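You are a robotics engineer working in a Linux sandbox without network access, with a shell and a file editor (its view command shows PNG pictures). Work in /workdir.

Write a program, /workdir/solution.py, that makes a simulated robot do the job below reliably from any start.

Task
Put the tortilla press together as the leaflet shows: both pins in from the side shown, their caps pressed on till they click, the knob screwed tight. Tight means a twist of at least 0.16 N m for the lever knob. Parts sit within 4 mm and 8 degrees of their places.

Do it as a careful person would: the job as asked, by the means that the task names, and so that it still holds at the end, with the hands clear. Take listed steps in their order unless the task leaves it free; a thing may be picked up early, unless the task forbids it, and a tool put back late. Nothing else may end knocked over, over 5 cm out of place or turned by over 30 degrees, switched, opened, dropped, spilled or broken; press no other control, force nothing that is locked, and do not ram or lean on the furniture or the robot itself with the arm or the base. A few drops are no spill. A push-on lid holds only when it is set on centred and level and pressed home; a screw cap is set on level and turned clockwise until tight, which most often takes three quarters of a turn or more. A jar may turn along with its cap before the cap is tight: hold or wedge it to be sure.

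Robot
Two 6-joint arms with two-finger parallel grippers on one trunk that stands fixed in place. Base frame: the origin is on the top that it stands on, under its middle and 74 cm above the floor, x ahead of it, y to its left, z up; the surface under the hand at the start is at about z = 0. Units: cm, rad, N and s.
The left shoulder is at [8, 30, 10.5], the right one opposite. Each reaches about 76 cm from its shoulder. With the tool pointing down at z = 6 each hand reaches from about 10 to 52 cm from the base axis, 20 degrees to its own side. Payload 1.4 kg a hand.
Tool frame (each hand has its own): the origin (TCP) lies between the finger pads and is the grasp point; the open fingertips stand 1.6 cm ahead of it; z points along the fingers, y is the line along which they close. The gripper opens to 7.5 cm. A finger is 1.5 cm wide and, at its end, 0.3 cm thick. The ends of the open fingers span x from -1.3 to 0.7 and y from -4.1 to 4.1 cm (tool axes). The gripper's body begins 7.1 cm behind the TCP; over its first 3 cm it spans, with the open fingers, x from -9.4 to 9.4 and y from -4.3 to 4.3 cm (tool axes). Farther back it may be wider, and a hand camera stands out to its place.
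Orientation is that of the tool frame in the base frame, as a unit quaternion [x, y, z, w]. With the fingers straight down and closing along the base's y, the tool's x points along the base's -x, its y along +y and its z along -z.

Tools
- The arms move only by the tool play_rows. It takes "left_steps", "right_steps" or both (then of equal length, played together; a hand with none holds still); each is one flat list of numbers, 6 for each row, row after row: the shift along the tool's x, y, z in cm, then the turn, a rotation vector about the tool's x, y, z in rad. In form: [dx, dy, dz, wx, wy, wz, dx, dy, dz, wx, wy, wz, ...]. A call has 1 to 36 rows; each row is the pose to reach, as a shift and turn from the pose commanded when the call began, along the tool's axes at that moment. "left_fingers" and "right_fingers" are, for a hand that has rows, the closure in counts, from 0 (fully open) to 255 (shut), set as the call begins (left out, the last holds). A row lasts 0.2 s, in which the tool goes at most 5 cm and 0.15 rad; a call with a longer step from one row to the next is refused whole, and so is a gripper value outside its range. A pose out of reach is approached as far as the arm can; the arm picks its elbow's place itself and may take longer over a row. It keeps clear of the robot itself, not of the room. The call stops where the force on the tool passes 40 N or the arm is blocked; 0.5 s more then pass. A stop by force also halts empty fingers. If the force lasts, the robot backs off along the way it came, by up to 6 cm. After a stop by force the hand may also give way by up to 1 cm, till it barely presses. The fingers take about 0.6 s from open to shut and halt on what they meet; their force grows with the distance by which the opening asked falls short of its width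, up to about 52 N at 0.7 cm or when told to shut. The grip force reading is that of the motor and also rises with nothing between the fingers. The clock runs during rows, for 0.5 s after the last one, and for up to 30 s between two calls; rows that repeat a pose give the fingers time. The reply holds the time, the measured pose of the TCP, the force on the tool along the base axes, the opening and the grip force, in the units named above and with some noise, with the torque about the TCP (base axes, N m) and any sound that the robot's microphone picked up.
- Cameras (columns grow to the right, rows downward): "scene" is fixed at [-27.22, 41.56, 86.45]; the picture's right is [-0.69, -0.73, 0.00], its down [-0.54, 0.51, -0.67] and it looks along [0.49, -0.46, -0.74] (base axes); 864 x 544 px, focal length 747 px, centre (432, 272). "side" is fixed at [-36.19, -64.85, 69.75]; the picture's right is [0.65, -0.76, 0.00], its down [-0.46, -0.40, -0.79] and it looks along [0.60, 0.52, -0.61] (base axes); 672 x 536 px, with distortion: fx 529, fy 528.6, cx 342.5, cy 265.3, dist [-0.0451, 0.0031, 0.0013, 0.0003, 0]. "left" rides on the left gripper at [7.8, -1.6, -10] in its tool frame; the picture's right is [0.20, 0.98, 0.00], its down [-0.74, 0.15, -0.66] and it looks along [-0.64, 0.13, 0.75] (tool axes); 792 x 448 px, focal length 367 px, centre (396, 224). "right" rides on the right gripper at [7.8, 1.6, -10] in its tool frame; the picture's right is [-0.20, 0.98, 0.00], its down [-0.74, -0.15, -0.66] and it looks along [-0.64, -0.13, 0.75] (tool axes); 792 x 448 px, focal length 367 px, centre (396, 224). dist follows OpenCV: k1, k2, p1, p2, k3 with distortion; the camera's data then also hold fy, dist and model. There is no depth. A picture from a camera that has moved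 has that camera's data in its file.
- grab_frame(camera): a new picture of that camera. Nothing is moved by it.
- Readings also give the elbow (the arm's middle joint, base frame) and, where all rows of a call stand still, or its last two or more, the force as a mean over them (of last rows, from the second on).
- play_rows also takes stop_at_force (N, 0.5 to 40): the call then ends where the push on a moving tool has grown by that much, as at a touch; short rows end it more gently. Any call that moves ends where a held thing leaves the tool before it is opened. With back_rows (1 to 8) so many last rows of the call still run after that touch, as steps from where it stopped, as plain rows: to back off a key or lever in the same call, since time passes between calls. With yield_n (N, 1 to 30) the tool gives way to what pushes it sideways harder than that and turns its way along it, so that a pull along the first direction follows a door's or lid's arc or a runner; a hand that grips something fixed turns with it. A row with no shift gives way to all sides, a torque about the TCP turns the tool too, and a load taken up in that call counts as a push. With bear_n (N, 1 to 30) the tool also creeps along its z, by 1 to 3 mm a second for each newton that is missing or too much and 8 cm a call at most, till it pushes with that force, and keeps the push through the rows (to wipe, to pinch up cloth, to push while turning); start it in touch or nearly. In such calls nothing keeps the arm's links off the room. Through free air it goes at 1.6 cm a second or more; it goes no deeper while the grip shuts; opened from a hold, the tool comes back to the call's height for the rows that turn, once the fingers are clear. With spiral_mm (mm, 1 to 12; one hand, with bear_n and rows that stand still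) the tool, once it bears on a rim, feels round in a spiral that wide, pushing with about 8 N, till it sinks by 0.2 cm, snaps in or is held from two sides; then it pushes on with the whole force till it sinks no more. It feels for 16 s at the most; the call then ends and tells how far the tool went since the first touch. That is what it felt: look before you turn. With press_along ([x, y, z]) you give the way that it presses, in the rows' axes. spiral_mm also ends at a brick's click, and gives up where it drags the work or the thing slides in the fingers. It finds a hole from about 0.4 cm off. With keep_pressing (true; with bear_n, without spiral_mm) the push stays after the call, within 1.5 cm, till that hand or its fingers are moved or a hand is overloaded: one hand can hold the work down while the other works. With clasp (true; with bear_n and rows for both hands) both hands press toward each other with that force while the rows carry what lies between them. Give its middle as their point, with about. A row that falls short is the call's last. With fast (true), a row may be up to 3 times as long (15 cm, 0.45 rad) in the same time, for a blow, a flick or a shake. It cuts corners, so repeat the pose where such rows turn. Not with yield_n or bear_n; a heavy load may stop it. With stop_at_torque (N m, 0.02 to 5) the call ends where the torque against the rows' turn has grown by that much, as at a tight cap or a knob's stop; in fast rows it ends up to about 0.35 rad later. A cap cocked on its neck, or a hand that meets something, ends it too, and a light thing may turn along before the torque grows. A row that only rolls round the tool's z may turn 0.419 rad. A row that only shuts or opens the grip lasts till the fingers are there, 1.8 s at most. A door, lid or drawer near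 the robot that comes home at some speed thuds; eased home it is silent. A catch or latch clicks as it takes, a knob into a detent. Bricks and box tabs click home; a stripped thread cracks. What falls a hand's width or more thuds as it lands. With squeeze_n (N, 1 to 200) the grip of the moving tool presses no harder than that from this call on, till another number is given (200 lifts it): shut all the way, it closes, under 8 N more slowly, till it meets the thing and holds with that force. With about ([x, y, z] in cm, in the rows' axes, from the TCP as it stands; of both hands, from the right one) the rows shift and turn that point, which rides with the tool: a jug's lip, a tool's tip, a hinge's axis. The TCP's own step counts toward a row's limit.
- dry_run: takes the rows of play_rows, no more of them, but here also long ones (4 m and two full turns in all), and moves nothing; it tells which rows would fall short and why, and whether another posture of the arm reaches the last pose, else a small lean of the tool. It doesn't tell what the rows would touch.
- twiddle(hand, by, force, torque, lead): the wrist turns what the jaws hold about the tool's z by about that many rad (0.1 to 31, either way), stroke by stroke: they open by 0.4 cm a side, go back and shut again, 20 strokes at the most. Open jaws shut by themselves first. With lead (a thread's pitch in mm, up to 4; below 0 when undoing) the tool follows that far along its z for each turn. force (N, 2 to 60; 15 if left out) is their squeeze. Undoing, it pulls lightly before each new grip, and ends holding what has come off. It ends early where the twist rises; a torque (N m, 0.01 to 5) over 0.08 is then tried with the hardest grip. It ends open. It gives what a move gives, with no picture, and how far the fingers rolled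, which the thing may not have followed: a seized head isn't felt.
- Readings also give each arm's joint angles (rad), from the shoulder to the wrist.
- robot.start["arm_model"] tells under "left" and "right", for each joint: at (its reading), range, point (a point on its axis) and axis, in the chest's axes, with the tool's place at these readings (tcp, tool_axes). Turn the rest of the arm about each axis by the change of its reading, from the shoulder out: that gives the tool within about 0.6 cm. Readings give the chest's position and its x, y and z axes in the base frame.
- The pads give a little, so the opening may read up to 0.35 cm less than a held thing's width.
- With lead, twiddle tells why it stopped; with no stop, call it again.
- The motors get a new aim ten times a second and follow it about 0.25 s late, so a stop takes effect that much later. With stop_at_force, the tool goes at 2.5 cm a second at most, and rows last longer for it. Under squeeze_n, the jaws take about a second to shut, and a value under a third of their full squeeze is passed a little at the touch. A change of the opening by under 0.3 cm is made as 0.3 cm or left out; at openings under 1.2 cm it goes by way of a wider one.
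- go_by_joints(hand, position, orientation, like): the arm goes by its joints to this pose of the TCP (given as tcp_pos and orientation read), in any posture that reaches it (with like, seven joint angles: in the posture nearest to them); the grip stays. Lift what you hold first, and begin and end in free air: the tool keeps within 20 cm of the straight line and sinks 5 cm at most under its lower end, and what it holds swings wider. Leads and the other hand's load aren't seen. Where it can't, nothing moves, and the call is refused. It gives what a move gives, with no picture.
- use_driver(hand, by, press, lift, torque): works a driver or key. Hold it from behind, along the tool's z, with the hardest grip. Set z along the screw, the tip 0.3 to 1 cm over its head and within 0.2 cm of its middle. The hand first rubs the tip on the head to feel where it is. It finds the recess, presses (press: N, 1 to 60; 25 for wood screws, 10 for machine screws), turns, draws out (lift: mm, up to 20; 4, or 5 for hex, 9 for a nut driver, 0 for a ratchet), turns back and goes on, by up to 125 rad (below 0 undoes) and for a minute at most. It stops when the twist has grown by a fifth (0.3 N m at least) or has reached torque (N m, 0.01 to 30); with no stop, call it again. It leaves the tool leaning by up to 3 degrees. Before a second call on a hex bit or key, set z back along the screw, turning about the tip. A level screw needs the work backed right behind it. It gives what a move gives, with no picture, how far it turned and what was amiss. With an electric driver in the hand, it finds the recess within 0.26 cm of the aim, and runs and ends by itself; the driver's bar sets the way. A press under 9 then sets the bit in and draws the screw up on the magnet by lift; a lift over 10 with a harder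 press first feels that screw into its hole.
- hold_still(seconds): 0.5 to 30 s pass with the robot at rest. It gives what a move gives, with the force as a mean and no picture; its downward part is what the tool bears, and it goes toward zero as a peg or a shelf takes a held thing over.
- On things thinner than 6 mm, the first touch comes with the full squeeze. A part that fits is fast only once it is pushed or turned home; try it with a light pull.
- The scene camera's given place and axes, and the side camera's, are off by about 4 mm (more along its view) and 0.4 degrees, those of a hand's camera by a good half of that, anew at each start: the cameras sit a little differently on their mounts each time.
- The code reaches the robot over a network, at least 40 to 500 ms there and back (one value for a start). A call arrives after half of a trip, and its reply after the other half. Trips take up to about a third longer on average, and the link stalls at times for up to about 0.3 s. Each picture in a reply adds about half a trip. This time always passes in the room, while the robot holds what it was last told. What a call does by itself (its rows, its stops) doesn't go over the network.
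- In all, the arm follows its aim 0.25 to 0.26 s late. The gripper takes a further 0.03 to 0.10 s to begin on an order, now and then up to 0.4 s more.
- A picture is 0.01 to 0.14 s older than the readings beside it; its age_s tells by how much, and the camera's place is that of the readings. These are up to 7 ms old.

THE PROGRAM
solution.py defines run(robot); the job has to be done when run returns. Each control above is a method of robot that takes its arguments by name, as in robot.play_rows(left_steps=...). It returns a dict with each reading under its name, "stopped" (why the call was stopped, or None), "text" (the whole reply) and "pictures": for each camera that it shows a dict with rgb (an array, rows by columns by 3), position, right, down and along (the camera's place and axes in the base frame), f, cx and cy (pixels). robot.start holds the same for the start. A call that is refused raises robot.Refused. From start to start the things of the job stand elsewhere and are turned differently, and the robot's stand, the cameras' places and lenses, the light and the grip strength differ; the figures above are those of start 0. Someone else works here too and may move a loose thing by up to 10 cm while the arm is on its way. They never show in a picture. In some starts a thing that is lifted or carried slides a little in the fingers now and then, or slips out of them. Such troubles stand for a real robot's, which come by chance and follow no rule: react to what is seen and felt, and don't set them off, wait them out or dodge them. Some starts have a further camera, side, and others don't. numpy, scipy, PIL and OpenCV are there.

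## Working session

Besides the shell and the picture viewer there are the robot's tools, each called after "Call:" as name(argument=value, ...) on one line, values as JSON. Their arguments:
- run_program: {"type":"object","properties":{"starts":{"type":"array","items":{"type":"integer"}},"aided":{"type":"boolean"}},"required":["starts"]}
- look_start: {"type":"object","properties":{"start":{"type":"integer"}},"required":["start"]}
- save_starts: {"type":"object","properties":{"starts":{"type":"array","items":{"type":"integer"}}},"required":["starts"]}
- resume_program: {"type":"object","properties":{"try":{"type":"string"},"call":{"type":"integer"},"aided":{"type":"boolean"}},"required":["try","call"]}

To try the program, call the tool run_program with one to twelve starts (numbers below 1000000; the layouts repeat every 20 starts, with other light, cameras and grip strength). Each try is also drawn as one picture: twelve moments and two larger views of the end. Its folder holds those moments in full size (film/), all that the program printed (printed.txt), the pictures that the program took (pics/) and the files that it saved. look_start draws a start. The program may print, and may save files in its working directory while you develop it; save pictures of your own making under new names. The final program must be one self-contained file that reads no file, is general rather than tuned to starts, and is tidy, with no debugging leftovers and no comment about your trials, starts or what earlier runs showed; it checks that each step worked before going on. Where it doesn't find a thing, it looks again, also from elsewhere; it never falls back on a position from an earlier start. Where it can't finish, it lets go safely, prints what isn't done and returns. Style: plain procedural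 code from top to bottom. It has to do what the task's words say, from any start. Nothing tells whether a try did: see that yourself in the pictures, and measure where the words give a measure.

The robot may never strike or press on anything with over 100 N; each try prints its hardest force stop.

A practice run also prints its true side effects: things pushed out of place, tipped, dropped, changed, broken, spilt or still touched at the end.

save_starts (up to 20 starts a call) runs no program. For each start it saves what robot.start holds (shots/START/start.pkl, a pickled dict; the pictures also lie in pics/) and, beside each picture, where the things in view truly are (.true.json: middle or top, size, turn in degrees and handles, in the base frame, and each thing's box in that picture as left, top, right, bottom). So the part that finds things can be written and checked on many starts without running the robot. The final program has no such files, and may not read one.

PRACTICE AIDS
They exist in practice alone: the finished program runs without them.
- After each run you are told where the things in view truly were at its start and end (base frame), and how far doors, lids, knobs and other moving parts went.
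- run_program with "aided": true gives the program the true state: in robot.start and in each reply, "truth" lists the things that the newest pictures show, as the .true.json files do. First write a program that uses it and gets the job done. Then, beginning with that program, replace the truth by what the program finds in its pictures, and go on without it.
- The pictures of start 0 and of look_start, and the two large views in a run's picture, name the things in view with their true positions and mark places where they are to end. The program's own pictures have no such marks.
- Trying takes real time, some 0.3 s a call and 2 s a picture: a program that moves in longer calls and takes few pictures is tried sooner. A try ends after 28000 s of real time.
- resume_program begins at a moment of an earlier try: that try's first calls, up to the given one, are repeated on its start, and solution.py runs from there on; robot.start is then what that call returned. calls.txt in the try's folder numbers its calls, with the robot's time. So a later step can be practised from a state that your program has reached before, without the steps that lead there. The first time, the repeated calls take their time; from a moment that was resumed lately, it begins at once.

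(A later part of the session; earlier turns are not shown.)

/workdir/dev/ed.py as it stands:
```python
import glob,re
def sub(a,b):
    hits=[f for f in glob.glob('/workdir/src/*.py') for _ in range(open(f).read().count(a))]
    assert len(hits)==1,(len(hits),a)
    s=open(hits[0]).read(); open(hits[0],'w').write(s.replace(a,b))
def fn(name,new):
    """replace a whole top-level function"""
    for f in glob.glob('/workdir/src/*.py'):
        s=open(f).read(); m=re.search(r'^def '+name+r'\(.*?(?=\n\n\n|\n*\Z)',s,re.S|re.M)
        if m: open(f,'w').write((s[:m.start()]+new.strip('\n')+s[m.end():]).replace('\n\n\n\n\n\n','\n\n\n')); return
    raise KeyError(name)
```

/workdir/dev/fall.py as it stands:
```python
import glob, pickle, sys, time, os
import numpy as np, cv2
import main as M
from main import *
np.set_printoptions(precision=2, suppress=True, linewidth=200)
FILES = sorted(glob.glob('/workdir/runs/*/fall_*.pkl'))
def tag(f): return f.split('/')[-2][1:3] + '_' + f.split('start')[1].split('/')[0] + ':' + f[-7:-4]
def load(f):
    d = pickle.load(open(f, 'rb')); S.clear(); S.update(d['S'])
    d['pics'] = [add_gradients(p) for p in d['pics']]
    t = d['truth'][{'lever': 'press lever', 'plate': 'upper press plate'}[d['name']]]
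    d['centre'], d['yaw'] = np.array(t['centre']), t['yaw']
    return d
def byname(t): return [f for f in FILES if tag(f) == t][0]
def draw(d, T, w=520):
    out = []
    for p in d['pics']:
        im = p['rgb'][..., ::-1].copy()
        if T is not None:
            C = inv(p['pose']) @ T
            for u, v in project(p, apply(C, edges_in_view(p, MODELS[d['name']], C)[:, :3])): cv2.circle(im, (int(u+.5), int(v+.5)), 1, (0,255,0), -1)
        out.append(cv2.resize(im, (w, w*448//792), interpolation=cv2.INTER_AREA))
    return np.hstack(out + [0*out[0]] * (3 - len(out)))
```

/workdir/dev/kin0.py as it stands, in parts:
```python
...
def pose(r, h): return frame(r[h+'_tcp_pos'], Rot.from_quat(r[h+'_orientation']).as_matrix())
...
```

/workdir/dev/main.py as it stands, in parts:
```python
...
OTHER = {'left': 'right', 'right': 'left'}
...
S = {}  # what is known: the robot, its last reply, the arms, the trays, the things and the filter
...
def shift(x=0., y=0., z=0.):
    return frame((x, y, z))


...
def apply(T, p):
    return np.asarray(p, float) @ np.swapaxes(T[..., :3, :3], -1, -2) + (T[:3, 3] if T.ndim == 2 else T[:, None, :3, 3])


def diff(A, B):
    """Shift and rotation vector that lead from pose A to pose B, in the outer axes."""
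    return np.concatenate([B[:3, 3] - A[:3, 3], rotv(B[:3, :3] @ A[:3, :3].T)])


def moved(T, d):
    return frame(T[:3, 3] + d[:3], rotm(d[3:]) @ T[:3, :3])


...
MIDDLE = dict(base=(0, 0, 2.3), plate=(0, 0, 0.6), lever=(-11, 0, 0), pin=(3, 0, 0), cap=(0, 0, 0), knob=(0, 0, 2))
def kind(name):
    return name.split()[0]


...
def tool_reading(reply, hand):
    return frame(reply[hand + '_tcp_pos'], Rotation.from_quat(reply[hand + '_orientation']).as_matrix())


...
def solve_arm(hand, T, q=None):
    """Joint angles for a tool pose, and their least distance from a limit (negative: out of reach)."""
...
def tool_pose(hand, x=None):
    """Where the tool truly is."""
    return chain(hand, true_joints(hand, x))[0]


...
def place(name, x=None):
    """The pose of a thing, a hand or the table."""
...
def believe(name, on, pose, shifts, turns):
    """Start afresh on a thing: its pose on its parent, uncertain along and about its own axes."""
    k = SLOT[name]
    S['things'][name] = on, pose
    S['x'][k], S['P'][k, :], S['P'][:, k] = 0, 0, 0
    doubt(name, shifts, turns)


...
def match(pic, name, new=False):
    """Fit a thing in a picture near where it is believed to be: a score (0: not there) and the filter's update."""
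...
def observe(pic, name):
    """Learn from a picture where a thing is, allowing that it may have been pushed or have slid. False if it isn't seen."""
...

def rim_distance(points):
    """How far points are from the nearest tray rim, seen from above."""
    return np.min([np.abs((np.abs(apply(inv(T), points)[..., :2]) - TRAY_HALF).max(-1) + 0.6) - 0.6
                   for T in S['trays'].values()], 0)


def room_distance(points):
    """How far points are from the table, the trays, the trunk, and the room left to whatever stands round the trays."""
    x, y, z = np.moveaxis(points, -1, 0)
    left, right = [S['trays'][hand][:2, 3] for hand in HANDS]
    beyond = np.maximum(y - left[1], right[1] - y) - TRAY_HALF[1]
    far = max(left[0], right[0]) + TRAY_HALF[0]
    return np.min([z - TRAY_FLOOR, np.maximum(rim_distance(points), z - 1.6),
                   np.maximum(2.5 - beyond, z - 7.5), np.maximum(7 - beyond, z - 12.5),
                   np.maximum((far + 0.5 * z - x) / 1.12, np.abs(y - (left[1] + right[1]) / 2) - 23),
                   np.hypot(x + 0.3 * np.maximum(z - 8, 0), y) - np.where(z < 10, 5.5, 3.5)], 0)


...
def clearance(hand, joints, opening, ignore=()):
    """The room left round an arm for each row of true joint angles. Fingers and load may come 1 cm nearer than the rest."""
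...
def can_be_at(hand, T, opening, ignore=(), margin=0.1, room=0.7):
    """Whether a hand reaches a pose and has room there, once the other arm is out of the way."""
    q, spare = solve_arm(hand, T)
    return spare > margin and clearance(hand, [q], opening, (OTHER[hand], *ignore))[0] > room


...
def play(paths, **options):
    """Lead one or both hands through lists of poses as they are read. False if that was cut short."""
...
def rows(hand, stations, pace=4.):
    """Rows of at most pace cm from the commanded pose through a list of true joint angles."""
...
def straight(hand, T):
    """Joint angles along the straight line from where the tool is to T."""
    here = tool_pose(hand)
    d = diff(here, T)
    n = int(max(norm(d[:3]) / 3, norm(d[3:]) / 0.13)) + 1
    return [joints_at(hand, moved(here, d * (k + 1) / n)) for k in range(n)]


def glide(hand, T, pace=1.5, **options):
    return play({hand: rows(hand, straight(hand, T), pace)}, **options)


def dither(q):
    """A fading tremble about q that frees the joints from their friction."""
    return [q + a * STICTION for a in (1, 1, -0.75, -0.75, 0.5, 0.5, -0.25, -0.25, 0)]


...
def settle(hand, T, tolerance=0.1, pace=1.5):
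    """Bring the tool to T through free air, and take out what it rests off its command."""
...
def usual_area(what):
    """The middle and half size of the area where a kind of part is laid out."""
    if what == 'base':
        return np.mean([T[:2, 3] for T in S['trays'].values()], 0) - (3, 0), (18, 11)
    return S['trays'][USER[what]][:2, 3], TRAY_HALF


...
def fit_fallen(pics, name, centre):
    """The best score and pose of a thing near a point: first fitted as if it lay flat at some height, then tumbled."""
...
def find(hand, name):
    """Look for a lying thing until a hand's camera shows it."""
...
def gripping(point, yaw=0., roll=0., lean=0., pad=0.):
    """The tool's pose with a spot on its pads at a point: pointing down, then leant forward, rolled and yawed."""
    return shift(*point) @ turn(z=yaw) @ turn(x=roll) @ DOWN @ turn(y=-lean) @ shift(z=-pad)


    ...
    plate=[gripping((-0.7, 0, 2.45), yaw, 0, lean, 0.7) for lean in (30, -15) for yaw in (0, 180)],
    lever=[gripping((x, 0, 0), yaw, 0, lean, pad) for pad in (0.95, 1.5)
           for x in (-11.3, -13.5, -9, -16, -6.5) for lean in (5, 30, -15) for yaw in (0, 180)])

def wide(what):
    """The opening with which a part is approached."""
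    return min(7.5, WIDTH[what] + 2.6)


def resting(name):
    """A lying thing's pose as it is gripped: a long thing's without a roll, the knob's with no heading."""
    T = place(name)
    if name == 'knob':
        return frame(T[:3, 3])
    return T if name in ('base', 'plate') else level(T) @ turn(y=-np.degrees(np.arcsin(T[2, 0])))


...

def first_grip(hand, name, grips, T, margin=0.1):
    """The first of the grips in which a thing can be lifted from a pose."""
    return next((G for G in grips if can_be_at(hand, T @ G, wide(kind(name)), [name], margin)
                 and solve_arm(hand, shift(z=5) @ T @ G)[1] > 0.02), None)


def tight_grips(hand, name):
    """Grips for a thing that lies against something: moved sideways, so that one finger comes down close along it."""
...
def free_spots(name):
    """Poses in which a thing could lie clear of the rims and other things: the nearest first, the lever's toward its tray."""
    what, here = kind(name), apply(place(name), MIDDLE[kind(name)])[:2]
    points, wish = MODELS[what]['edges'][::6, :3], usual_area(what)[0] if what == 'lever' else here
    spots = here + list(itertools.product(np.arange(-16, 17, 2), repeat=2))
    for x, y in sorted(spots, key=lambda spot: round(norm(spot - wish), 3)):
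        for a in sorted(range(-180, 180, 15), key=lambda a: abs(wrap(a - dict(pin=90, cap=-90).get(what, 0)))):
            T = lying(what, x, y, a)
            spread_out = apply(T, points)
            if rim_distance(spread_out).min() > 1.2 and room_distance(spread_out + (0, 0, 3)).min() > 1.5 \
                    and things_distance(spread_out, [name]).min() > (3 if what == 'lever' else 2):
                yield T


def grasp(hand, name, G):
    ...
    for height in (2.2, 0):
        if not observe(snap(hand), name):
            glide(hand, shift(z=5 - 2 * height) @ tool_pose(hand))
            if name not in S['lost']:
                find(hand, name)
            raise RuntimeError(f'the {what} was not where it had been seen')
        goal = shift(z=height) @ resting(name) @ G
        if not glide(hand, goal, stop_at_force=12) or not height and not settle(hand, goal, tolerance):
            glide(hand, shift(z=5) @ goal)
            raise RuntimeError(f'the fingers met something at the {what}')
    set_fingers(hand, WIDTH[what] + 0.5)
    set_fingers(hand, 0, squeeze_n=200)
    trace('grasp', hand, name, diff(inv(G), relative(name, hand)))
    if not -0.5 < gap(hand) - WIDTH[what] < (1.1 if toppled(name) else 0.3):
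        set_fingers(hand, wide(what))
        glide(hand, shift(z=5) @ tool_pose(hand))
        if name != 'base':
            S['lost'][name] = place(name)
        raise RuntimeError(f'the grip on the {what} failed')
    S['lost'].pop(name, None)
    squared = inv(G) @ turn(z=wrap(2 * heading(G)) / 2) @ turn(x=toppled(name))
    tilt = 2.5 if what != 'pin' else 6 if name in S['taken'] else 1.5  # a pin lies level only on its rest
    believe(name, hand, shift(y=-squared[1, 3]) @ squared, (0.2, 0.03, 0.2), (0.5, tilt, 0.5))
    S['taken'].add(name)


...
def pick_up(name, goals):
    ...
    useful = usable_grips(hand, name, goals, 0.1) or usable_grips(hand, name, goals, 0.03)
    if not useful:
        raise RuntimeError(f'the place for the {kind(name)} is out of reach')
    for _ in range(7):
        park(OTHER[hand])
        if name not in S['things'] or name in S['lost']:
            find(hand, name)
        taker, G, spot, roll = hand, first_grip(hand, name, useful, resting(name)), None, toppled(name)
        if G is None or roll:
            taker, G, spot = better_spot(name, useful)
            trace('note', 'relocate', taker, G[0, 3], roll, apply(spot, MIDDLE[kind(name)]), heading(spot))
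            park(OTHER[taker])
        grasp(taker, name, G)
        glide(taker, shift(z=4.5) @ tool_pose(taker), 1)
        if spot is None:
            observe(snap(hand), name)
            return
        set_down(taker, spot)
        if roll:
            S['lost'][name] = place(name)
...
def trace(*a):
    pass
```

View /workdir/tmp/s.png

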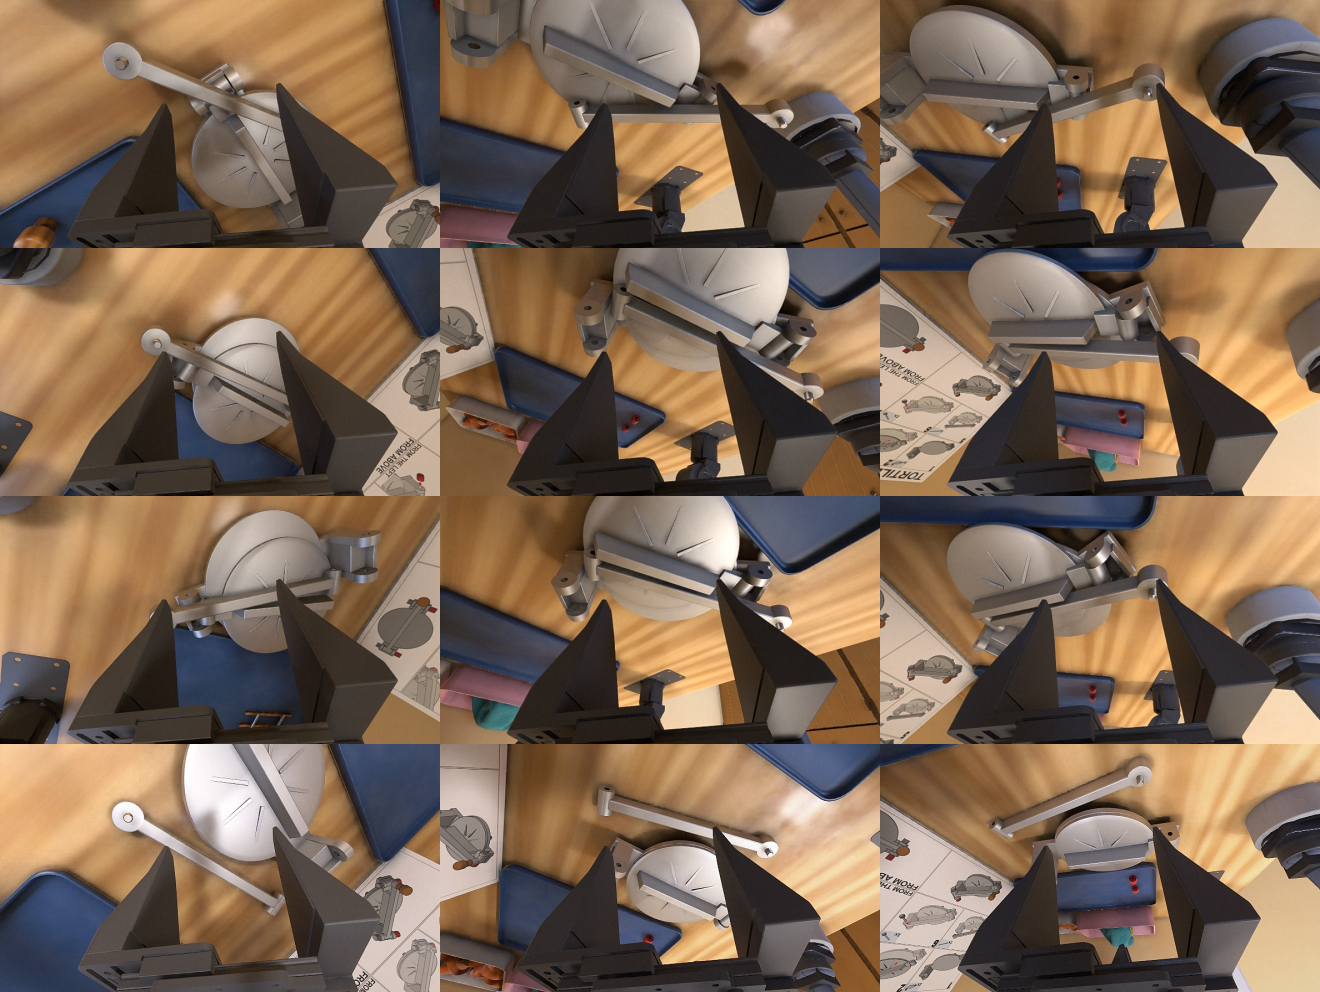

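```bash
cd /workdir/dev; grep -n "def run" -A42 wrapper.py | cut -c1-200; grep -n "'keep'" -A6 wrapper.py | cut -c1-220; export OMP_NUM_THREADS=1; cat > g4.py <<'E'
from fall import *
for t in sys.argv[1:]:
    d = load(byname(t)); name = 'lever'
    s, T = fit_fallen(d['pics'], name, apply(d['guess'], MIDDLE[name]))
    believe(name, 'table', T, 0.2, 1.5); observe(d['pics'][-1], name)
    print(s, apply(place(name), MIDDLE[name]), {h: T[:2, 3] for h, T in S['trays'].items()})
    for hand in ['right']:
      for x in (-16, -13.5, -11.3, -9, -6.5):
        out = []
        for lean, pad in ((5, .95), (5, 1.5), (30, .95), (-15, .95)):
            G = gripping((x, 0, 0), 0, 0, lean, pad); q, m = solve_arm(hand, resting(name) @ G)
            out.append('%.2f/%.2f' % (m, clearance(hand, [q], 4, [OTHER[hand], name])[0]))
        print(hand, x, *out)
E
python3 g4.py 25_5:093 25_10:065
```

```text
72:def run(robot, stop=None, resume=None, script=None, verbose=False, drops=(), share=1):
73-    W.update(drops=[d for d in drops if np.random.default_rng().random() < share], rng=np.random.default_rng(), stop=stop, t0=time.time(), verbose=verbose); M.trace = stage_trace; p = proxy(robot)
74-    try:
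75-        if resume:
76-            c = pickle.load(open('/workdir/runs/'+resume, 'rb')); S.clear(); S.update(c['S'], robot=p, album=[]); S.setdefault('lost', {}); S.setdefault('taken', set()); W['calls'] = c['calls']
77-            if stop or not script: M.work_through(M.STEPS[[s[0] for s in M.STEPS].index(c['stage']):])
78-        else: M.run(p)
79-        if not script: stage_trace('stage', 'end')
80-    except Done: pass
81-    except Exception: say(traceback.format_exc()); print('CRASH', traceback.format_exc()[-600:]); return
82-    if script:
83-        try: exec(open('/workdir/dev/'+script).read(), dict(vars(M), say=say, W=W))
84-        except Exception: say(traceback.format_exc()); print('CRASH', traceback.format_exc()[-600:])
85-def stage_trace(what, *a):
86-    if what == 'stage': M.take_in(S['robot'].hold_still(seconds=0.5))
87-    trace(what, *a)
42:    elif what == 'keep':
43-        say('KEEP', 'fall_%03d.pkl' % W['pic'])
44-        pickle.dump(dict(S={k: (v if k!='reply' else {x: y for x, y in v.items() if x!='pictures'}) for k, v in S.items() if k not in ('robot','album')}, name=a[0], guess=a[2], truth=W.get('all'), pics=[{k: p[k] for k
45-    elif what == 'stage':
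46-        A = W.get('all', {}); b = A.get(NAMES['base'])
47-        if b: say('REL', *[x for w in ('plate', 'lever', 'knob') if NAMES[w] in A for x in (w, apply(turn(z=-b['yaw']-90), np.array(A[NAMES[w]]['centre'])-b['centre']), int(A[NAMES[w]]['yaw']-b['yaw']))], 'base', b['c
48-        say('STAGE', a[0], 'wall %.0f cpu %.0f' % (time.time()-W['t0'], time.process_time()))
0.6392508991344795 [ 32.13 -10.32   0.84] {'left': array([36. , 24.5]), 'right': array([ 36. , -34.5])}
right -16 0.66/-0.46 0.64/-0.16 0.62/-0.19 0.32/-0.45
right -13.5 0.64/-0.47 0.62/-0.16 0.69/-0.52 0.26/-0.44
right -11.3 0.62/-0.47 0.60/-0.16 0.76/-0.52 0.21/-0.79
right -9 0.59/-0.10 0.57/0.02 0.84/-0.02 0.15/-0.53
right -6.5 0.55/-0.61 0.53/-0.59 0.93/0.22 0.06/-0.91
0.590432032303335 [20.39  4.79  5.02] {'left': array([36. , 38.5]), 'right': array([ 35., -21.])}
right -16 0.38/1.21 0.36/1.71 0.80/1.21 0.01/1.22
right -13.5 0.35/1.09 0.33/1.59 0.81/1.09 -0.06/1.10
right -11.3 0.31/0.71 0.29/1.09 0.82/0.82 -0.15/0.41
right -9 0.27/0.41 0.25/0.41 0.82/0.42 -0.34/0.23
right -6.5 0.21/1.31 0.18/1.32 0.81/0.93 -1.00/-0.02
```

```bash
cd /workdir; grep -n "'settle'" -A2 dev/wrapper.py | cut -c1-200; grep -c " settle " runs/0*/log.txt | awk -F: '$2>0' | awk -F_ '{print $1}' | uniq -c | tr '\n' ' '; grep -h " settle " runs/019*/log.txt | head -3; grep -n "settle(" src/*.py | cut -c1-150
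```

```text
38:    elif what == 'settle': say('  settle', a[0][0], a[1][:3], 'ang %.1f' % np.degrees(norm(a[1][3:]))) if W.get('verbose') else None
39-    elif what == 'fingers': say(' fingers', a[0], a[1], a[2][:3], np.degrees(a[2][3:]))
40-    elif what == 'grasp': say(' grasp', a[0], a[1], a[2][:3], np.degrees(a[2][3:]), 'gap', gap(a[0]), S['reply'][a[0]+'_finger_force'])
      2 runs/005       4 runs/006       7 runs/017 src/d_motion.py:171:def settle(hand, T, tolerance=0.1, pace=1.5):
src/e_handling.py:324:        if not glide(hand, goal, stop_at_force=12) or not height and not settle(hand, goal, tolerance):
src/e_handling.py:364:    settle(hand, holding(name, shift(z=1) @ pose), 0.3)
src/f_steps.py:113:    settle(hand, aim(-0.4, 0, 3), 0.2)
src/f_steps.py:118:        settle(hand, aim(-0.4, y, 2.6), 0.08)
src/f_steps.py:206:    settle('right', aim(-1), 0.2)
src/f_steps.py:210:        settle('right', aim(-0.4, off), 0.08)
src/f_steps.py:255:    settle('right', aim(depth - 0.6), 0.2)
src/f_steps.py:282:        settle('left', aim(-0.4, off), 0.08)
src/f_steps.py:330:    settle('left', aim(-0.6), 0.2)
src/f_steps.py:374:    settle('left', place('base') @ hold, 0.2)
src/f_steps.py:421:        settle('right', aim(height + 0.4, off), 0.08)
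src/f_steps.py:427:    settle('right', aim(1.9), 0.2)
src/f_steps.py:453:    if not settle('right', T, 0.2):
src/f_steps.py:500:    settle('right', moved(tool_pose('right'), np.r_[miss, 0, 0, miss @ place('base')[:3, 1] / STUD]), 0.15)
```

```bash
cd /workdir; cat > /tmp/st.py <<'E'
import glob,re,numpy as np
seqs=[]
for f in glob.glob('runs/017*/log.txt')+glob.glob('runs/006*/log.txt'):
    last=-9
    for l in open(f):
        m=re.match(r'\s*(\d+) +\d+s +settle (\w) \[(.*)\] ang (.*)',l)
        if m:
            c=int(m[1]); v=np.hypot(np.linalg.norm(np.array(m[3].split(),float)),5*np.radians(float(m[4])))
            if c==last+1: seqs[-1].append(v)
            else: seqs.append([v])
            last=c
print(len(seqs),[sum(len(s)==k for s in seqs) for k in range(1,9)])
for k in range(4):
    v=[s[k] for s in seqs if len(s)>k]; print(k,np.percentile(v,[50,90,99,100]).round(2))
for s in seqs:
    if len(s)>1 and max(s[1:])>0.28: print(np.round(s,2))
E
python3 /tmp/st.py; sed -n 236,543p src/f_steps.py
```

```text
253 [141, 61, 17, 34, 0, 0, 0, 0]
0 [0.14 0.35 0.67 1.25]
1 [0.12 0.24 0.67 0.96]
2 [0.11 0.27 0.74 0.83]
3 [0.14 0.28 0.59 0.61]
[0.72 0.68 0.65 0.61]
[0.57 0.51 0.52 0.5 ]
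[0.28 0.34 0.29 0.17]
[1.25 0.96 0.83 0.55]
[0.95 0.59 0.08 0.13]
[0.41 0.21 0.31 0.26]
[0.37 0.33 0.15]
[0.43 0.26 0.27 0.29]

BACKING = [shift(-HEAD - 0.15) @ turn(y=-tilt) @ gripping((0, 0, 0), yaw, pad=1.6)
           for tilt in (50, 40) for yaw in (-90, 90, -70, 70, -110, 110)]


def push_pin_home(name):
    """Push on a pin's head with the tips of the shut right fingers, and stay there."""
    def room(B):
        poses = [place('base') @ pin_seat(name, depth) @ B for depth in (3, PIN_HOME)]
        to_left = between(body_balls('right', solve_arm('right', poses[1])[0], 0), claimed('left')).min()
        return min(to_left, 4) * all(can_be_at('right', T, 0, THINGS, 0.25) for T in poses)

    def aim(depth):
        return place('base') @ pin_seat(name, depth) @ backing

    backing, depth = max(BACKING, key=room), pin_tip(name)[1]
    if room(backing) < 2:
        raise RuntimeError("the pin's head is out of reach")
    approach('right', [shift(z=1.5) @ aim(depth - 2), aim(PIN_HOME)], 0)
    settle('right', aim(depth - 0.6), 0.2)
    creep('right', pushing('right', aim(PIN_HOME), aim(PIN_HOME)[:3, 3], 1.5 * place('base')[:3, 1]))
    short = diff(tool_pose('right'), aim(PIN_HOME))[:3] @ place('base')[:3, 1]
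    trace('note', 'home', diff(aim(PIN_HOME), tool_pose('right')))
    believe(name, 'base', pin_seat(name, PIN_HOME - max(0, short)), (0.2, 0.03, 0.03), 0.3)
    if short > 0.7:
        raise RuntimeError('the pin did not go home')


# ---------------------------------------------------------------- the caps

CAP_HOME = PIN_HOME - 2 * LUG_OUT


def cap_seat(name, depth, off=(0, 0)):
    """A cap's pose on the base with the pin's tip so deep in it."""
    return shift(*on_axis(name, PIN_HOME - LUG_OUT + CAP_HALF - depth) + (off[0], 0, off[1])) @ turn(z=-90)


def cap_mouth(name):
    """Where a cap's mouth is from its pin's tip: sideways, how deep on it, and upward."""
    return (apply(relative(name, 'base'), (CAP_HALF, 0, 0)) - on_axis(name, PIN_HOME - LUG_OUT)) * (1, -1, 1)


def slide_cap_on(name, aim):
    """Feel for the pin's tip with a cap's bore (one that hangs back or skids has missed). Gives the offset that fits."""
    for off in 0.16 * FEELING + (0, 0.08):
        settle('left', aim(-0.4, off), 0.08)
        for depths in ((0.15, 0.55), (0.95,), (1.5,)):
            creep('left', *[joints_at('left', aim(depth, off)) for depth in depths])
            mouth = cap_mouth(name)
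            trace('note', 'cap', off, depths[-1], mouth)
            if mouth[1] < depths[-1] - 0.7 or norm(mouth[::2] - off) > 0.4:
                break
        else:
            return off
        glide('left', aim(-0.7, mouth[::2]), 0.5)
        if not watch('left', ['base', name]):
            break
    raise RuntimeError('the cap did not find its pin')


def press_cap(name, aim, off):
    """Press a cap and its pin together between the hands, in ever harder pushes, till the cap clicks."""
    def press(depth, forces):
        along, point = place('base')[:3, 1], place(name)[:3, 3]
        return play({hand: [as_read(hand, pushing(hand, T, point, -SIDE[hand] * force * along)) for force in forces]
                     for hand, T in (('left', aim(min(depth, CAP_HOME), off)), ('right', backing))})

    backing = tool_pose('right')
    pressing = press(cap_mouth(name)[1], (2, 3, 4, 5, 6))
    for peak in range(9, 25, 3):
        if pressing and not S['clicked'] and norm(diff(backing, tool_pose('right'))[:3]) < 1:
            rising = np.linspace(6, peak, 6)
            pressing = press(cap_mouth(name)[1], [*rising, peak, *rising[::-1]])
            trace('note', 'press', peak, cap_mouth(name), diff(backing, tool_pose('right'))[:3])
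    if pressing:
        press(CAP_HOME if S['clicked'] else 0.8, (4, 2, 0))
    doubt('base', (0.15, 0.3, 0), (0, 0, 1))


def fit_cap(name):
    """Line a cap up with its pin, push the pin home, and put the cap on while the right hand backs the pin."""
    pin, seats = name.replace('cap', 'pin'), [cap_seat(name, -2), cap_seat(name, CAP_HOME)]
    if parent(name) == 'base':
        return
    pick_up(name, rolled(seats))
    roll = best_roll(name, seats)

    def aim(depth, off=(0, 0)):
        return holding(name, place('base') @ cap_seat(name, depth, off) @ roll)

    check_base('left', aim(-2))
    approach('left', [aim(-2), aim(CAP_HOME)])
    watch('left', [name, 'base'])
    settle('left', aim(-0.6), 0.2)
    watch('left', ['base', name])
    inward = -np.sign(HINGE[name][0])
    inspect('right', ['base', name], on_axis(name, LUG_OUT + 1), [(inward, -0.3, 0.7), (0, -0.5, 1), (-inward, -0.5, 1)])
    push_pin_home(pin)
    S['clicked'] = False
    press_cap(name, aim, slide_cap_on(name, aim))
    withdraw('right')
    if not S['clicked']:
        raise RuntimeError('the cap did not click')
    let_go('left', 'base', 1.4)
    believe(pin, 'base', pin_seat(pin), 0.03, 0.3)
    believe(name, 'base', cap_seat(name, CAP_HOME), 0.03, 0.3)
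    inspect('left', ['base'], on_axis(name), [(0, 0.4, 1), (-0.6, 0.4, 1)], 1)


# ---------------------------------------------------------------- the knob

THREAD, PITCH = 0.75, 0.125  # the knob's way along the thread, in all and for a turn
TWIST = 0.3                  # N m beyond what free turning takes; 0.16 are asked for, and the reading is rough


def knob_seat(height, off=(0, 0)):
    return place('lever') @ shift(STUD + off[0], off[1], BOSS_TOP + height)


def knob_miss():
    return relative('knob', 'lever')[:3, 3] - (STUD, 0, BOSS_TOP)


def knob_grip(height, a):
    """The right tool's pose on the knob, at a heading."""
    return knob_seat(height) @ turn(z=a) @ GRIPS['knob'][0]


def look_at_knob():
    sides = (-0.5, 1, 0.5), (1, 0.5, 0.5), (0.3, 1, 0.6)
    inspect('left', ['base', 'lever', 'knob'], apply(SEAT['lever'], (STUD, 0, 2)), sides)


def steady_press(hold):
    """Hold the press by the far cap with the left hand."""
    approach('left', [shift(z=4) @ place('base') @ hold, place('base') @ hold], wide('cap'))
    watch('left', ['base'])
    settle('left', place('base') @ hold, 0.2)
    set_fingers('left', WIDTH['cap'] + 0.5)
    set_fingers('left', WIDTH['cap'] - 0.35)


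def stroke_headings(left=None):
    """The headings, clockwise, through which the right hand can turn the knob in one stroke, clear of the left arm."""
    def possible(a):
        return all(can_be_at('right', knob_grip(z, a), wide('knob'), THINGS, 0.04) for z in (0, 2.5)) \
            and (left is None or between(swing([a]), left).min() > 1.9)

    arcs = [list(arc) for good, arc in itertools.groupby(np.arange(210, -70, -7.5), possible) if good]
    arc = max(arcs, key=len, default=[])
    if len(arc) < 8:
        raise RuntimeError('there is no room to turn the knob')
    return arc[max(1, (len(arc) - 20) // 2):-1][:20]


def swing(headings):
    return body_balls('right', [solve_arm('right', knob_grip(0, a))[0] for a in headings], wide('knob')).reshape(-1, 4)


def plan_screwing():
    """The left hand's hold on the far cap that leaves the right hand most room, and the headings of a stroke."""
    right, options = swing(stroke_headings()), []
    for lean, roll in itertools.product((25, 15, 35, 45), ROLLS):
        hold = relative('cap 2', 'base') @ turn(x=roll) @ gripping((-0.15, 0, 0), 0, 0, lean, 1)
        poses = [shift(z=z) @ place('base') @ hold for z in (0, 4)]
        if all(can_be_at('left', T, wide('cap'), THINGS) for T in poses):
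            left = body_balls('left', [solve_arm('left', T)[0] for T in poses], wide('cap')).reshape(-1, 4)
            options.append((min(3, between(left, right).min()), hold, left))
    if not options:
        raise RuntimeError('the press cannot be held')
    _, hold, left = max(options, key=lambda option: option[0])
    trace('note', 'steady', _)
    return hold, stroke_headings(left)


def start_knob(headings):
    """Feel the stud's top with the knob's rim, then dab the knob down until it sinks below that."""
    pick_up('knob', [[knob_seat(0) @ turn(z=a)] for a in range(0, 360, 30)])
    facing = headings[0] + 180 - heading(inv(relative('knob', 'right')))

    def aim(height, off=(0, 0)):
        return holding('knob', knob_seat(height, off) @ turn(z=facing))

    def dab(off, height):
        settle('right', aim(height + 0.4, off), 0.08)
        creep('right', *[joints_at('right', aim(height - depth, off)) for depth in (0.05, 0.48)])
        trace('note', 'dab', np.array(off), knob_miss(), S['reply']['right_contact_force'])

    approach('right', [aim(2.5), aim(0)])
    watch('right', ['knob', 'base', 'lever'])
    settle('right', aim(1.9), 0.2)
    look_at_knob()
    dab((0.75, 0), STUD_TOP - BOSS_TOP)
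    top = knob_miss()[2]
    if abs(top - STUD_TOP + BOSS_TOP) < 0.35:
        for off in 0.14 * FEELING:
            dab(off, top)
            before = knob_miss()[2]
            if before < top - 0.17:
                return
            watch('left', ['base', 'lever'])
            trace('truth', 'knob')
            top += knob_miss()[2] - before
    raise RuntimeError('the knob did not find its stud')


def shut_on_knob(squeeze):
    set_fingers('right', 0, squeeze_n=squeeze)
    if gap('right') < 1:
        lose('knob', 'came off its stud')


def take_knob(a):
    """Come down on the knob where it sits on its stud, and grip it lightly."""
    T = knob_grip(max(0, knob_miss()[2]), a)
    approach('right', [knob_grip(3.3, a), T], wide('knob'))
    if not settle('right', T, 0.2):
        raise RuntimeError('the fingers met something at the knob')
    shut_on_knob(15)


def shift_grip(headings, squeeze):
    """Open the fingers, swing them back round the knob to the first heading, and shut them."""
    set_fingers('right', WIDTH['knob'] + 1.8)
    now = headings[0] - 70 + wrap(heading(tool_pose('right')) - heading(knob_grip(0, headings[0] - 70)))
    stations = [solve_arm('right', knob_grip(knob_miss()[2], a))[0] for a in np.linspace(now, headings[0], 11)[1:]]
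    play({'right': rows('right', stations + stations[-1:])})
    shut_on_knob(squeeze)


def screw_knob(headings, G):
    """Turn the knob stroke by stroke in a light grip; where it resists, twist it slowly in a hard one till it is tight."""
    free = [0.1]
    for _ in range(int(1.6 * 360 * THREAD / PITCH / (headings[0] - headings[-1]))):
        bearing = (inv(knob_seat(0)) @ tool_pose('right') @ inv(G))[2, 3] - 0.15
        stroke = [solve_arm('right', knob_seat(bearing) @ turn(z=a + 180 - heading(G)) @ G) for a in headings[1:]]
        stations = [q for q, _ in itertools.takewhile(lambda posture: posture[1] > 0, stroke)] or [true_joints('right')]
        went_on, G = play({'right': rows('right', stations)}, stop_at_torque=0.15), GRIPS['knob'][0]
        height = max(0, knob_miss()[2] - PITCH * (headings[0] - headings[-1]) / 360)
        believe('knob', 'lever', shift(STUD, 0, BOSS_TOP + height), (0.05, 0.05, 0.3), 1)
        trace('note', 'stroke', bearing, height, S['reply']['right_torque'][2])
        if went_on and S['reply']['right_torque'][2] < np.median(free) + 0.1:
            free.append(S['reply']['right_torque'][2])
        else:
            shift_grip(headings, 200)
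            for a in headings[0] - np.arange(2, 40, 2):
                play({'right': rows('right', [joints_at('right', knob_grip(height, a))])})
                trace('note', 'twist', a, S['reply']['right_torque'][2])
                if S['reply']['right_torque'][2] > np.median(free) + TWIST:
                    return
        shift_grip(headings, 15)
    raise RuntimeError('the knob did not get tight')


def expect_lever_straight():
    T = relative('lever', 'base')
    believe('lever', 'base', shift(T[0, 3], 0, T[2, 3]) @ turn(y=-np.degrees(T[2, 0])), (0.05, 0.2, 0.05), (0.3, 0.3, 1))


def centre_lever():
    """Lead the lever by the gripped knob to the middle of its sideways play."""
    expect_lever_straight()
    miss = diff(tool_pose('right') @ inv(GRIPS['knob'][0]), knob_seat(0))[:3] * (1, 1, 0)
    settle('right', moved(tool_pose('right'), np.r_[miss, 0, 0, miss @ place('base')[:3, 1] / STUD]), 0.15)


def fit_knob():
    hold, headings = plan_screwing()
    if parent('knob') == 'lever':
        look_at_knob()
        take_knob(headings[0])
    else:
        start_knob(headings)
    steady_press(hold)
    G = inv(relative('knob', 'right'))
    believe('knob', 'lever', shift(STUD, 0, BOSS_TOP + np.clip(knob_miss()[2], 0, THREAD)), 0.05, 1)
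    expect_lever_straight()
    screw_knob(headings, G)
    relax('right')
    centre_lever()
    set_fingers('left', wide('cap'))
    withdraw('left')
    leave_knob()
    if knob_miss()[2] > 0.35:
        raise RuntimeError('the knob is not down on the lever')


def leave_knob():
    relax('right')
    set_fingers('right', wide('knob'))
    S['right']['ahead'] = []
    glide('right', shift(z=3) @ tool_pose('right'))
    look_at_knob()
    trace('note', 'knob', knob_miss(), relative('knob', 'base')[:3, 3])


def straighten_lever():
    """See that the lever lies along the middle of the press."""
    for _ in range(3):
        if abs(relative('knob', 'base')[1, 3]) < 0.22:
            return
        take_knob(stroke_headings()[0])
        centre_lever()
        leave_knob()
    raise RuntimeError('the lever lies askew')
```

```bash
cd /workdir; cat > /tmp/st.py <<'E'
import glob,re,numpy as np
for f in glob.glob('runs/017*/log.txt')+glob.glob('runs/006*/log.txt'):
    last=-9; seq=[]; ctx=''
    def flush():
        if len(seq)>1 and max(s[0] for s in seq[1:])>0.45: print(f,last,ctx0[:90].strip(),[s[1] for s in seq])
    for l in open(f):
        m=re.match(r'\s*(\d+) +\d+s +settle (\w) \[(.*)\] ang (.*)',l)
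        if m:
            c=int(m[1]); v=np.hypot(np.linalg.norm(np.array(m[3].split(),float)),5*np.radians(float(m[4])))
            if c!=last+1: flush(); seq=[]; ctx0=ctx
            seq.append((v,m[2]+' '+m[3])); last=c
        elif 'play' not in l: ctx=l
    flush()
E
python3 /tmp/st.py; grep -n "def settle" -A18 src/d_motion.py
```

```text
runs/017_start1/log.txt 165 160 370s  obs p54 r pin 1 0.42/0.42   sur 4 d 0.22 0.6 r 17 err[1.03 0.59 -1.39] ['r -0.00 -0.21 -0.69', 'r -0.06 -0.17 -0.65', 'r -0.06 -0.17 -0.62', 'r -0.08 -0.16 -0.58']
runs/017_start1/log.txt 180 175 406s  obs p57 r pin 1 0.37/0.38   sur 3 d 0.23 0.3 r 17 err[0.97 0.71 -1.13] ['r -0.22 0.03 -0.52', 'r -0.12 -0.06 -0.49', 'r -0.17 -0.01 -0.49', 'r -0.18 -0.01 -0.46']
runs/006_start19/log.txt 150 145 313s  obs p37 r pin 1 0.28/0.38 LOOSE  sur 2 d 0.07 12.3 r 17 err[0.26 -0.37 0.27] ['r 0.50 1.12 -0.09', 'r 0.53 0.78 0.07', 'r 0.47 0.65 0.13', 'r 0.44 0.23 0.20']
runs/006_start19/log.txt 159 155 336s tip [-0.37 -1.15 -2.02] ['r 0.38 -0.48 0.71', 'r 0.12 -0.43 0.36', 'r 0.06 -0.02 0.04', 'r 0.02 0.06 0.11']
171:def settle(hand, T, tolerance=0.1, pace=1.5):
172-    """Bring the tool to T through free air, and take out what it rests off its command."""
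173-    for _ in range(4):
174-        stations = straight(hand, T)
175-        if not play({hand: rows(hand, stations + dither(stations[-1]), pace)}):
176-            return False
177-        miss = diff(tool_pose(hand), T)
178-        trace('settle', hand, miss)
179-        if norm(miss[:3]) > 2:
180-            return False
181-        miss = norm(miss * [1, 1, 1, 5, 5, 5])
182-        command = S[hand]['command']
183-        S[hand]['command'] = moved(command, np.clip(miss / 0.2, 0.3, 1) * diff(command, tool_reading(S['reply'], hand)))
184-        if miss < tolerance:
185-            break
186-    return miss < 0.3
187-
188-
189-def pushing(hand, T, point, force):
```

```bash
cd /workdir/dev; cat > /tmp/e3.py <<'E'
from ed import *
fn('settle', '''def settle(hand, T, tolerance=0.1, pace=1.5):
    """Bring the tool to T through free air, and take out what it rests off its command. False if something holds it up."""
    taken_out = np.zeros(6)
    for _ in range(4):
        stations = straight(hand, T)
        if not play({hand: rows(hand, stations + dither(stations[-1]), pace)}):
            return False
        trace('settle', hand, diff(tool_pose(hand), T))
        miss = norm(diff(tool_pose(hand), T) * [1, 1, 1, 5, 5, 5])
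        lag = np.clip(miss / 0.2, 0.3, 1) * diff(S[hand]['command'], tool_reading(S['reply'], hand))
        S[hand]['command'], taken_out = moved(S[hand]['command'], lag), taken_out + lag
        if miss < tolerance or norm(taken_out[:3]) > 1.8:
            break
    if miss >= 0.3:
        S[hand]['command'] = moved(S[hand]['command'], -taken_out)
    return miss < 0.3
''')
fn('rim_distance', '''def past_trays(points):
    """How far points are outside the nearest tray, seen from above; below 0 inside it."""
    return np.min([(np.abs(apply(inv(T), points)[..., :2]) - TRAY_HALF).max(-1) for T in S['trays'].values()], 0)


def rim_distance(points):
    return np.abs(past_trays(points) + 0.6) - 0.6
''')
sub("np.min([z - TRAY_FLOOR, np.maximum", "np.min([z - TRAY_FLOOR * (past_trays(points) < 0), np.maximum")
fn('first_grip', '''def first_grip(hand, name, grips, T, margin=0.1):
    """The first of the grips in which a thing can be lifted from a pose."""
    room = 1 if name == 'lever' else 0.7
    untried = (G for G in grips if all(norm(diff(T @ G, other) * [1, 1, 1, 3, 3, 3]) > 1.2 for other in S['blocked']))
    return next((G for G in untried if can_be_at(hand, T @ G, wide(kind(name)), [name], margin, room)
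                 and solve_arm(hand, shift(z=5) @ T @ G)[1] > 0.02), None)
''')
sub('''            glide(hand, shift(z=5) @ goal)
            raise''', '''            glide(hand, shift(z=5) @ goal)
            if name == 'lever':
                S['blocked'].append(resting(name) @ G)
            raise''')
sub('''    S['lost'].pop(name, None)
''', '''    S['lost'].pop(name, None)
    S['blocked'].clear()
''')
sub('''    lever=[gripping((x, 0, 0), yaw, 0, lean, pad) for pad in (0.95, 1.5)
''', '''    lever=[gripping((x, y, 0), yaw, 0, lean, pad) for pad in (0.95, 1.5) for y in (0, 0.7, -0.7)
''')
sub('''    """Poses in which a thing could lie clear of the rims and other things: the nearest first, the lever's toward its tray."""
    what, here = kind(name), apply(place(name), MIDDLE[kind(name)])[:2]
    points, wish = MODELS[what]['edges'][::6, :3], usual_area(what)[0] if what == 'lever' else here
''', '''    """Poses in which a thing could lie clear of the rims and other things, the nearest first; the lever goes to its tray."""
    what, here = kind(name), apply(place(name), MIDDLE[kind(name)])[:2]
    wish = usual_area(what)[0] + (0, TRAY_HALF[1] / 2) if what == 'lever' else here
    points = MODELS[what]['edges'][::6, :3]
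''')
sub('''        if G is None or roll:
            taker''', '''        if G is None or roll:
            if name == 'lever' and 'pin 2' not in S['things']:  # lest the lever be laid on it
                find(hand, 'pin 2')
            taker''')
E
python3 - <<'E'
import sys; sys.path.insert(0,'.'); exec(open('/tmp/e3.py').read())
E
grep -n "lost=" ../src/*.py; grep -n "floor_at" ../src/*.py | cut -c1-140; cd ..; for s in 7 16 19 14 2; do grep -vE "play|fingers (right|left)|KEEP| obs " runs/025_start$s/log.txt | grep -B3 -E "TROUBLE the (grip|fingers|lever was not where)" | sed -E 's/ +/ /g' | cut -c1-130; grep -vE "play|fingers (right|left)|KEEP| obs " runs/025_start$s/log.txt | grep -B2 "slipped" | grep -B2 -A1 -E " grasp .*" | grep -B2 "slipped" | sed -E 's/ +/ /g' | cut -c1-130; echo "-- $s"; done
```

```text
../src/b_state.py:64:    S.update(robot=robot, reply=start, things={}, lost={}, taken=set(), trays={}, album=[], clicked=False,
../src/b_state.py:189:def floor_at(p):
../src/c_vision.py:343:    return shift(x, y, floor_at((x, y)) * (what != 'base') + REST_HEIGHT[what]) @ turn(z=a) @ shift(-MIDDLE[what][0])
134 329s TROUBLE the lever slipped out of the right hand
--
303 822s fell 0.60 [12.02 -0.78 1.47] [0.01 0.03 1.00] 88.64
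312 854s grasp right lever [-0.03 -0.12 0.05] [-1.91 -0.08 0.02] gap 1.37 55.30
314 858s TROUBLE the lever slipped out of the right hand
328 896s fell 0.60 [12.38 -0.69 1.06] [-0.00 0.00 1.00] 88.64
337 932s grasp right lever [0.03 -0.06 0.14] [-2.40 0.35 -0.06] gap 1.37 54.80
339 936s TROUBLE the lever slipped out of the right hand
-- 7
105 225s seated [-0.06 0.01 -0.11]
106 227s REL plate [-1.60 0.03 0.10] 0 lever [5.07 -18.79 -2.00] -3 knob [-8.60 -28.75 -1.60] -36 base [29.3, 0.7, 3.9] 1.00
106 227s STAGE fit the first pin wall 372 cpu 38
115 245s TROUBLE the lever was not where it had been seen
--
149 317s fell 0.69 [44.10 -9.72 1.51] [-0.00 0.97 0.26] -0.37
149 317s relocate right -10.91 75.49 [35.07 -25.63 2.85] 120.00
158 350s grasp right lever [0.01 0.09 0.33] [-73.69 0.21 -19.51] gap 0.00 45.90
160 354s TROUBLE the grip on the lever failed
-- 16
167 400s fell 0.70 [45.56 -19.40 1.93] [-0.00 0.97 0.25] 61.67
167 400s relocate right -11.55 75.63 [36.30 -25.13 2.85] -15.00
177 437s grasp right lever [0.27 0.48 0.45] [-76.41 0.47 20.70] gap 0.00 39.40
179 441s TROUBLE the grip on the lever failed
379 959s TROUBLE the lever slipped out of the right hand
391 988s fell 0.66 [38.85 -3.09 6.46] [-0.02 -0.00 1.00] -4.34
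400 1018s grasp right lever [0.18 -0.04 0.01] [0.56 0.02 -0.05] gap 1.36 51.00
402 1021s TROUBLE the lever slipped out of the right hand
-- 19
150 302s TROUBLE the lever slipped out of the right hand
163 330s fell 0.68 [45.45 -12.70 0.51] [-0.02 -0.01 1.00] -4.25
163 330s relocate right -16.08 0 [34.48 -27.90 1.35] -15.00
167 353s TROUBLE the lever was not where it had been seen
-- 14
425 1086s grasp right lever [-0.05 0.04 0.04] [-89.25 -0.06 23.89] gap 1.77 54.50
440 1120s fell 0.59 [28.82 -14.44 1.17] [-0.02 1.00 0.02] 13.85
440 1120s relocate right -13.58 91.87 [34.15 -31.11 2.85] -15.00
451 1160s TROUBLE the fingers met something at the lever
-- 2
```

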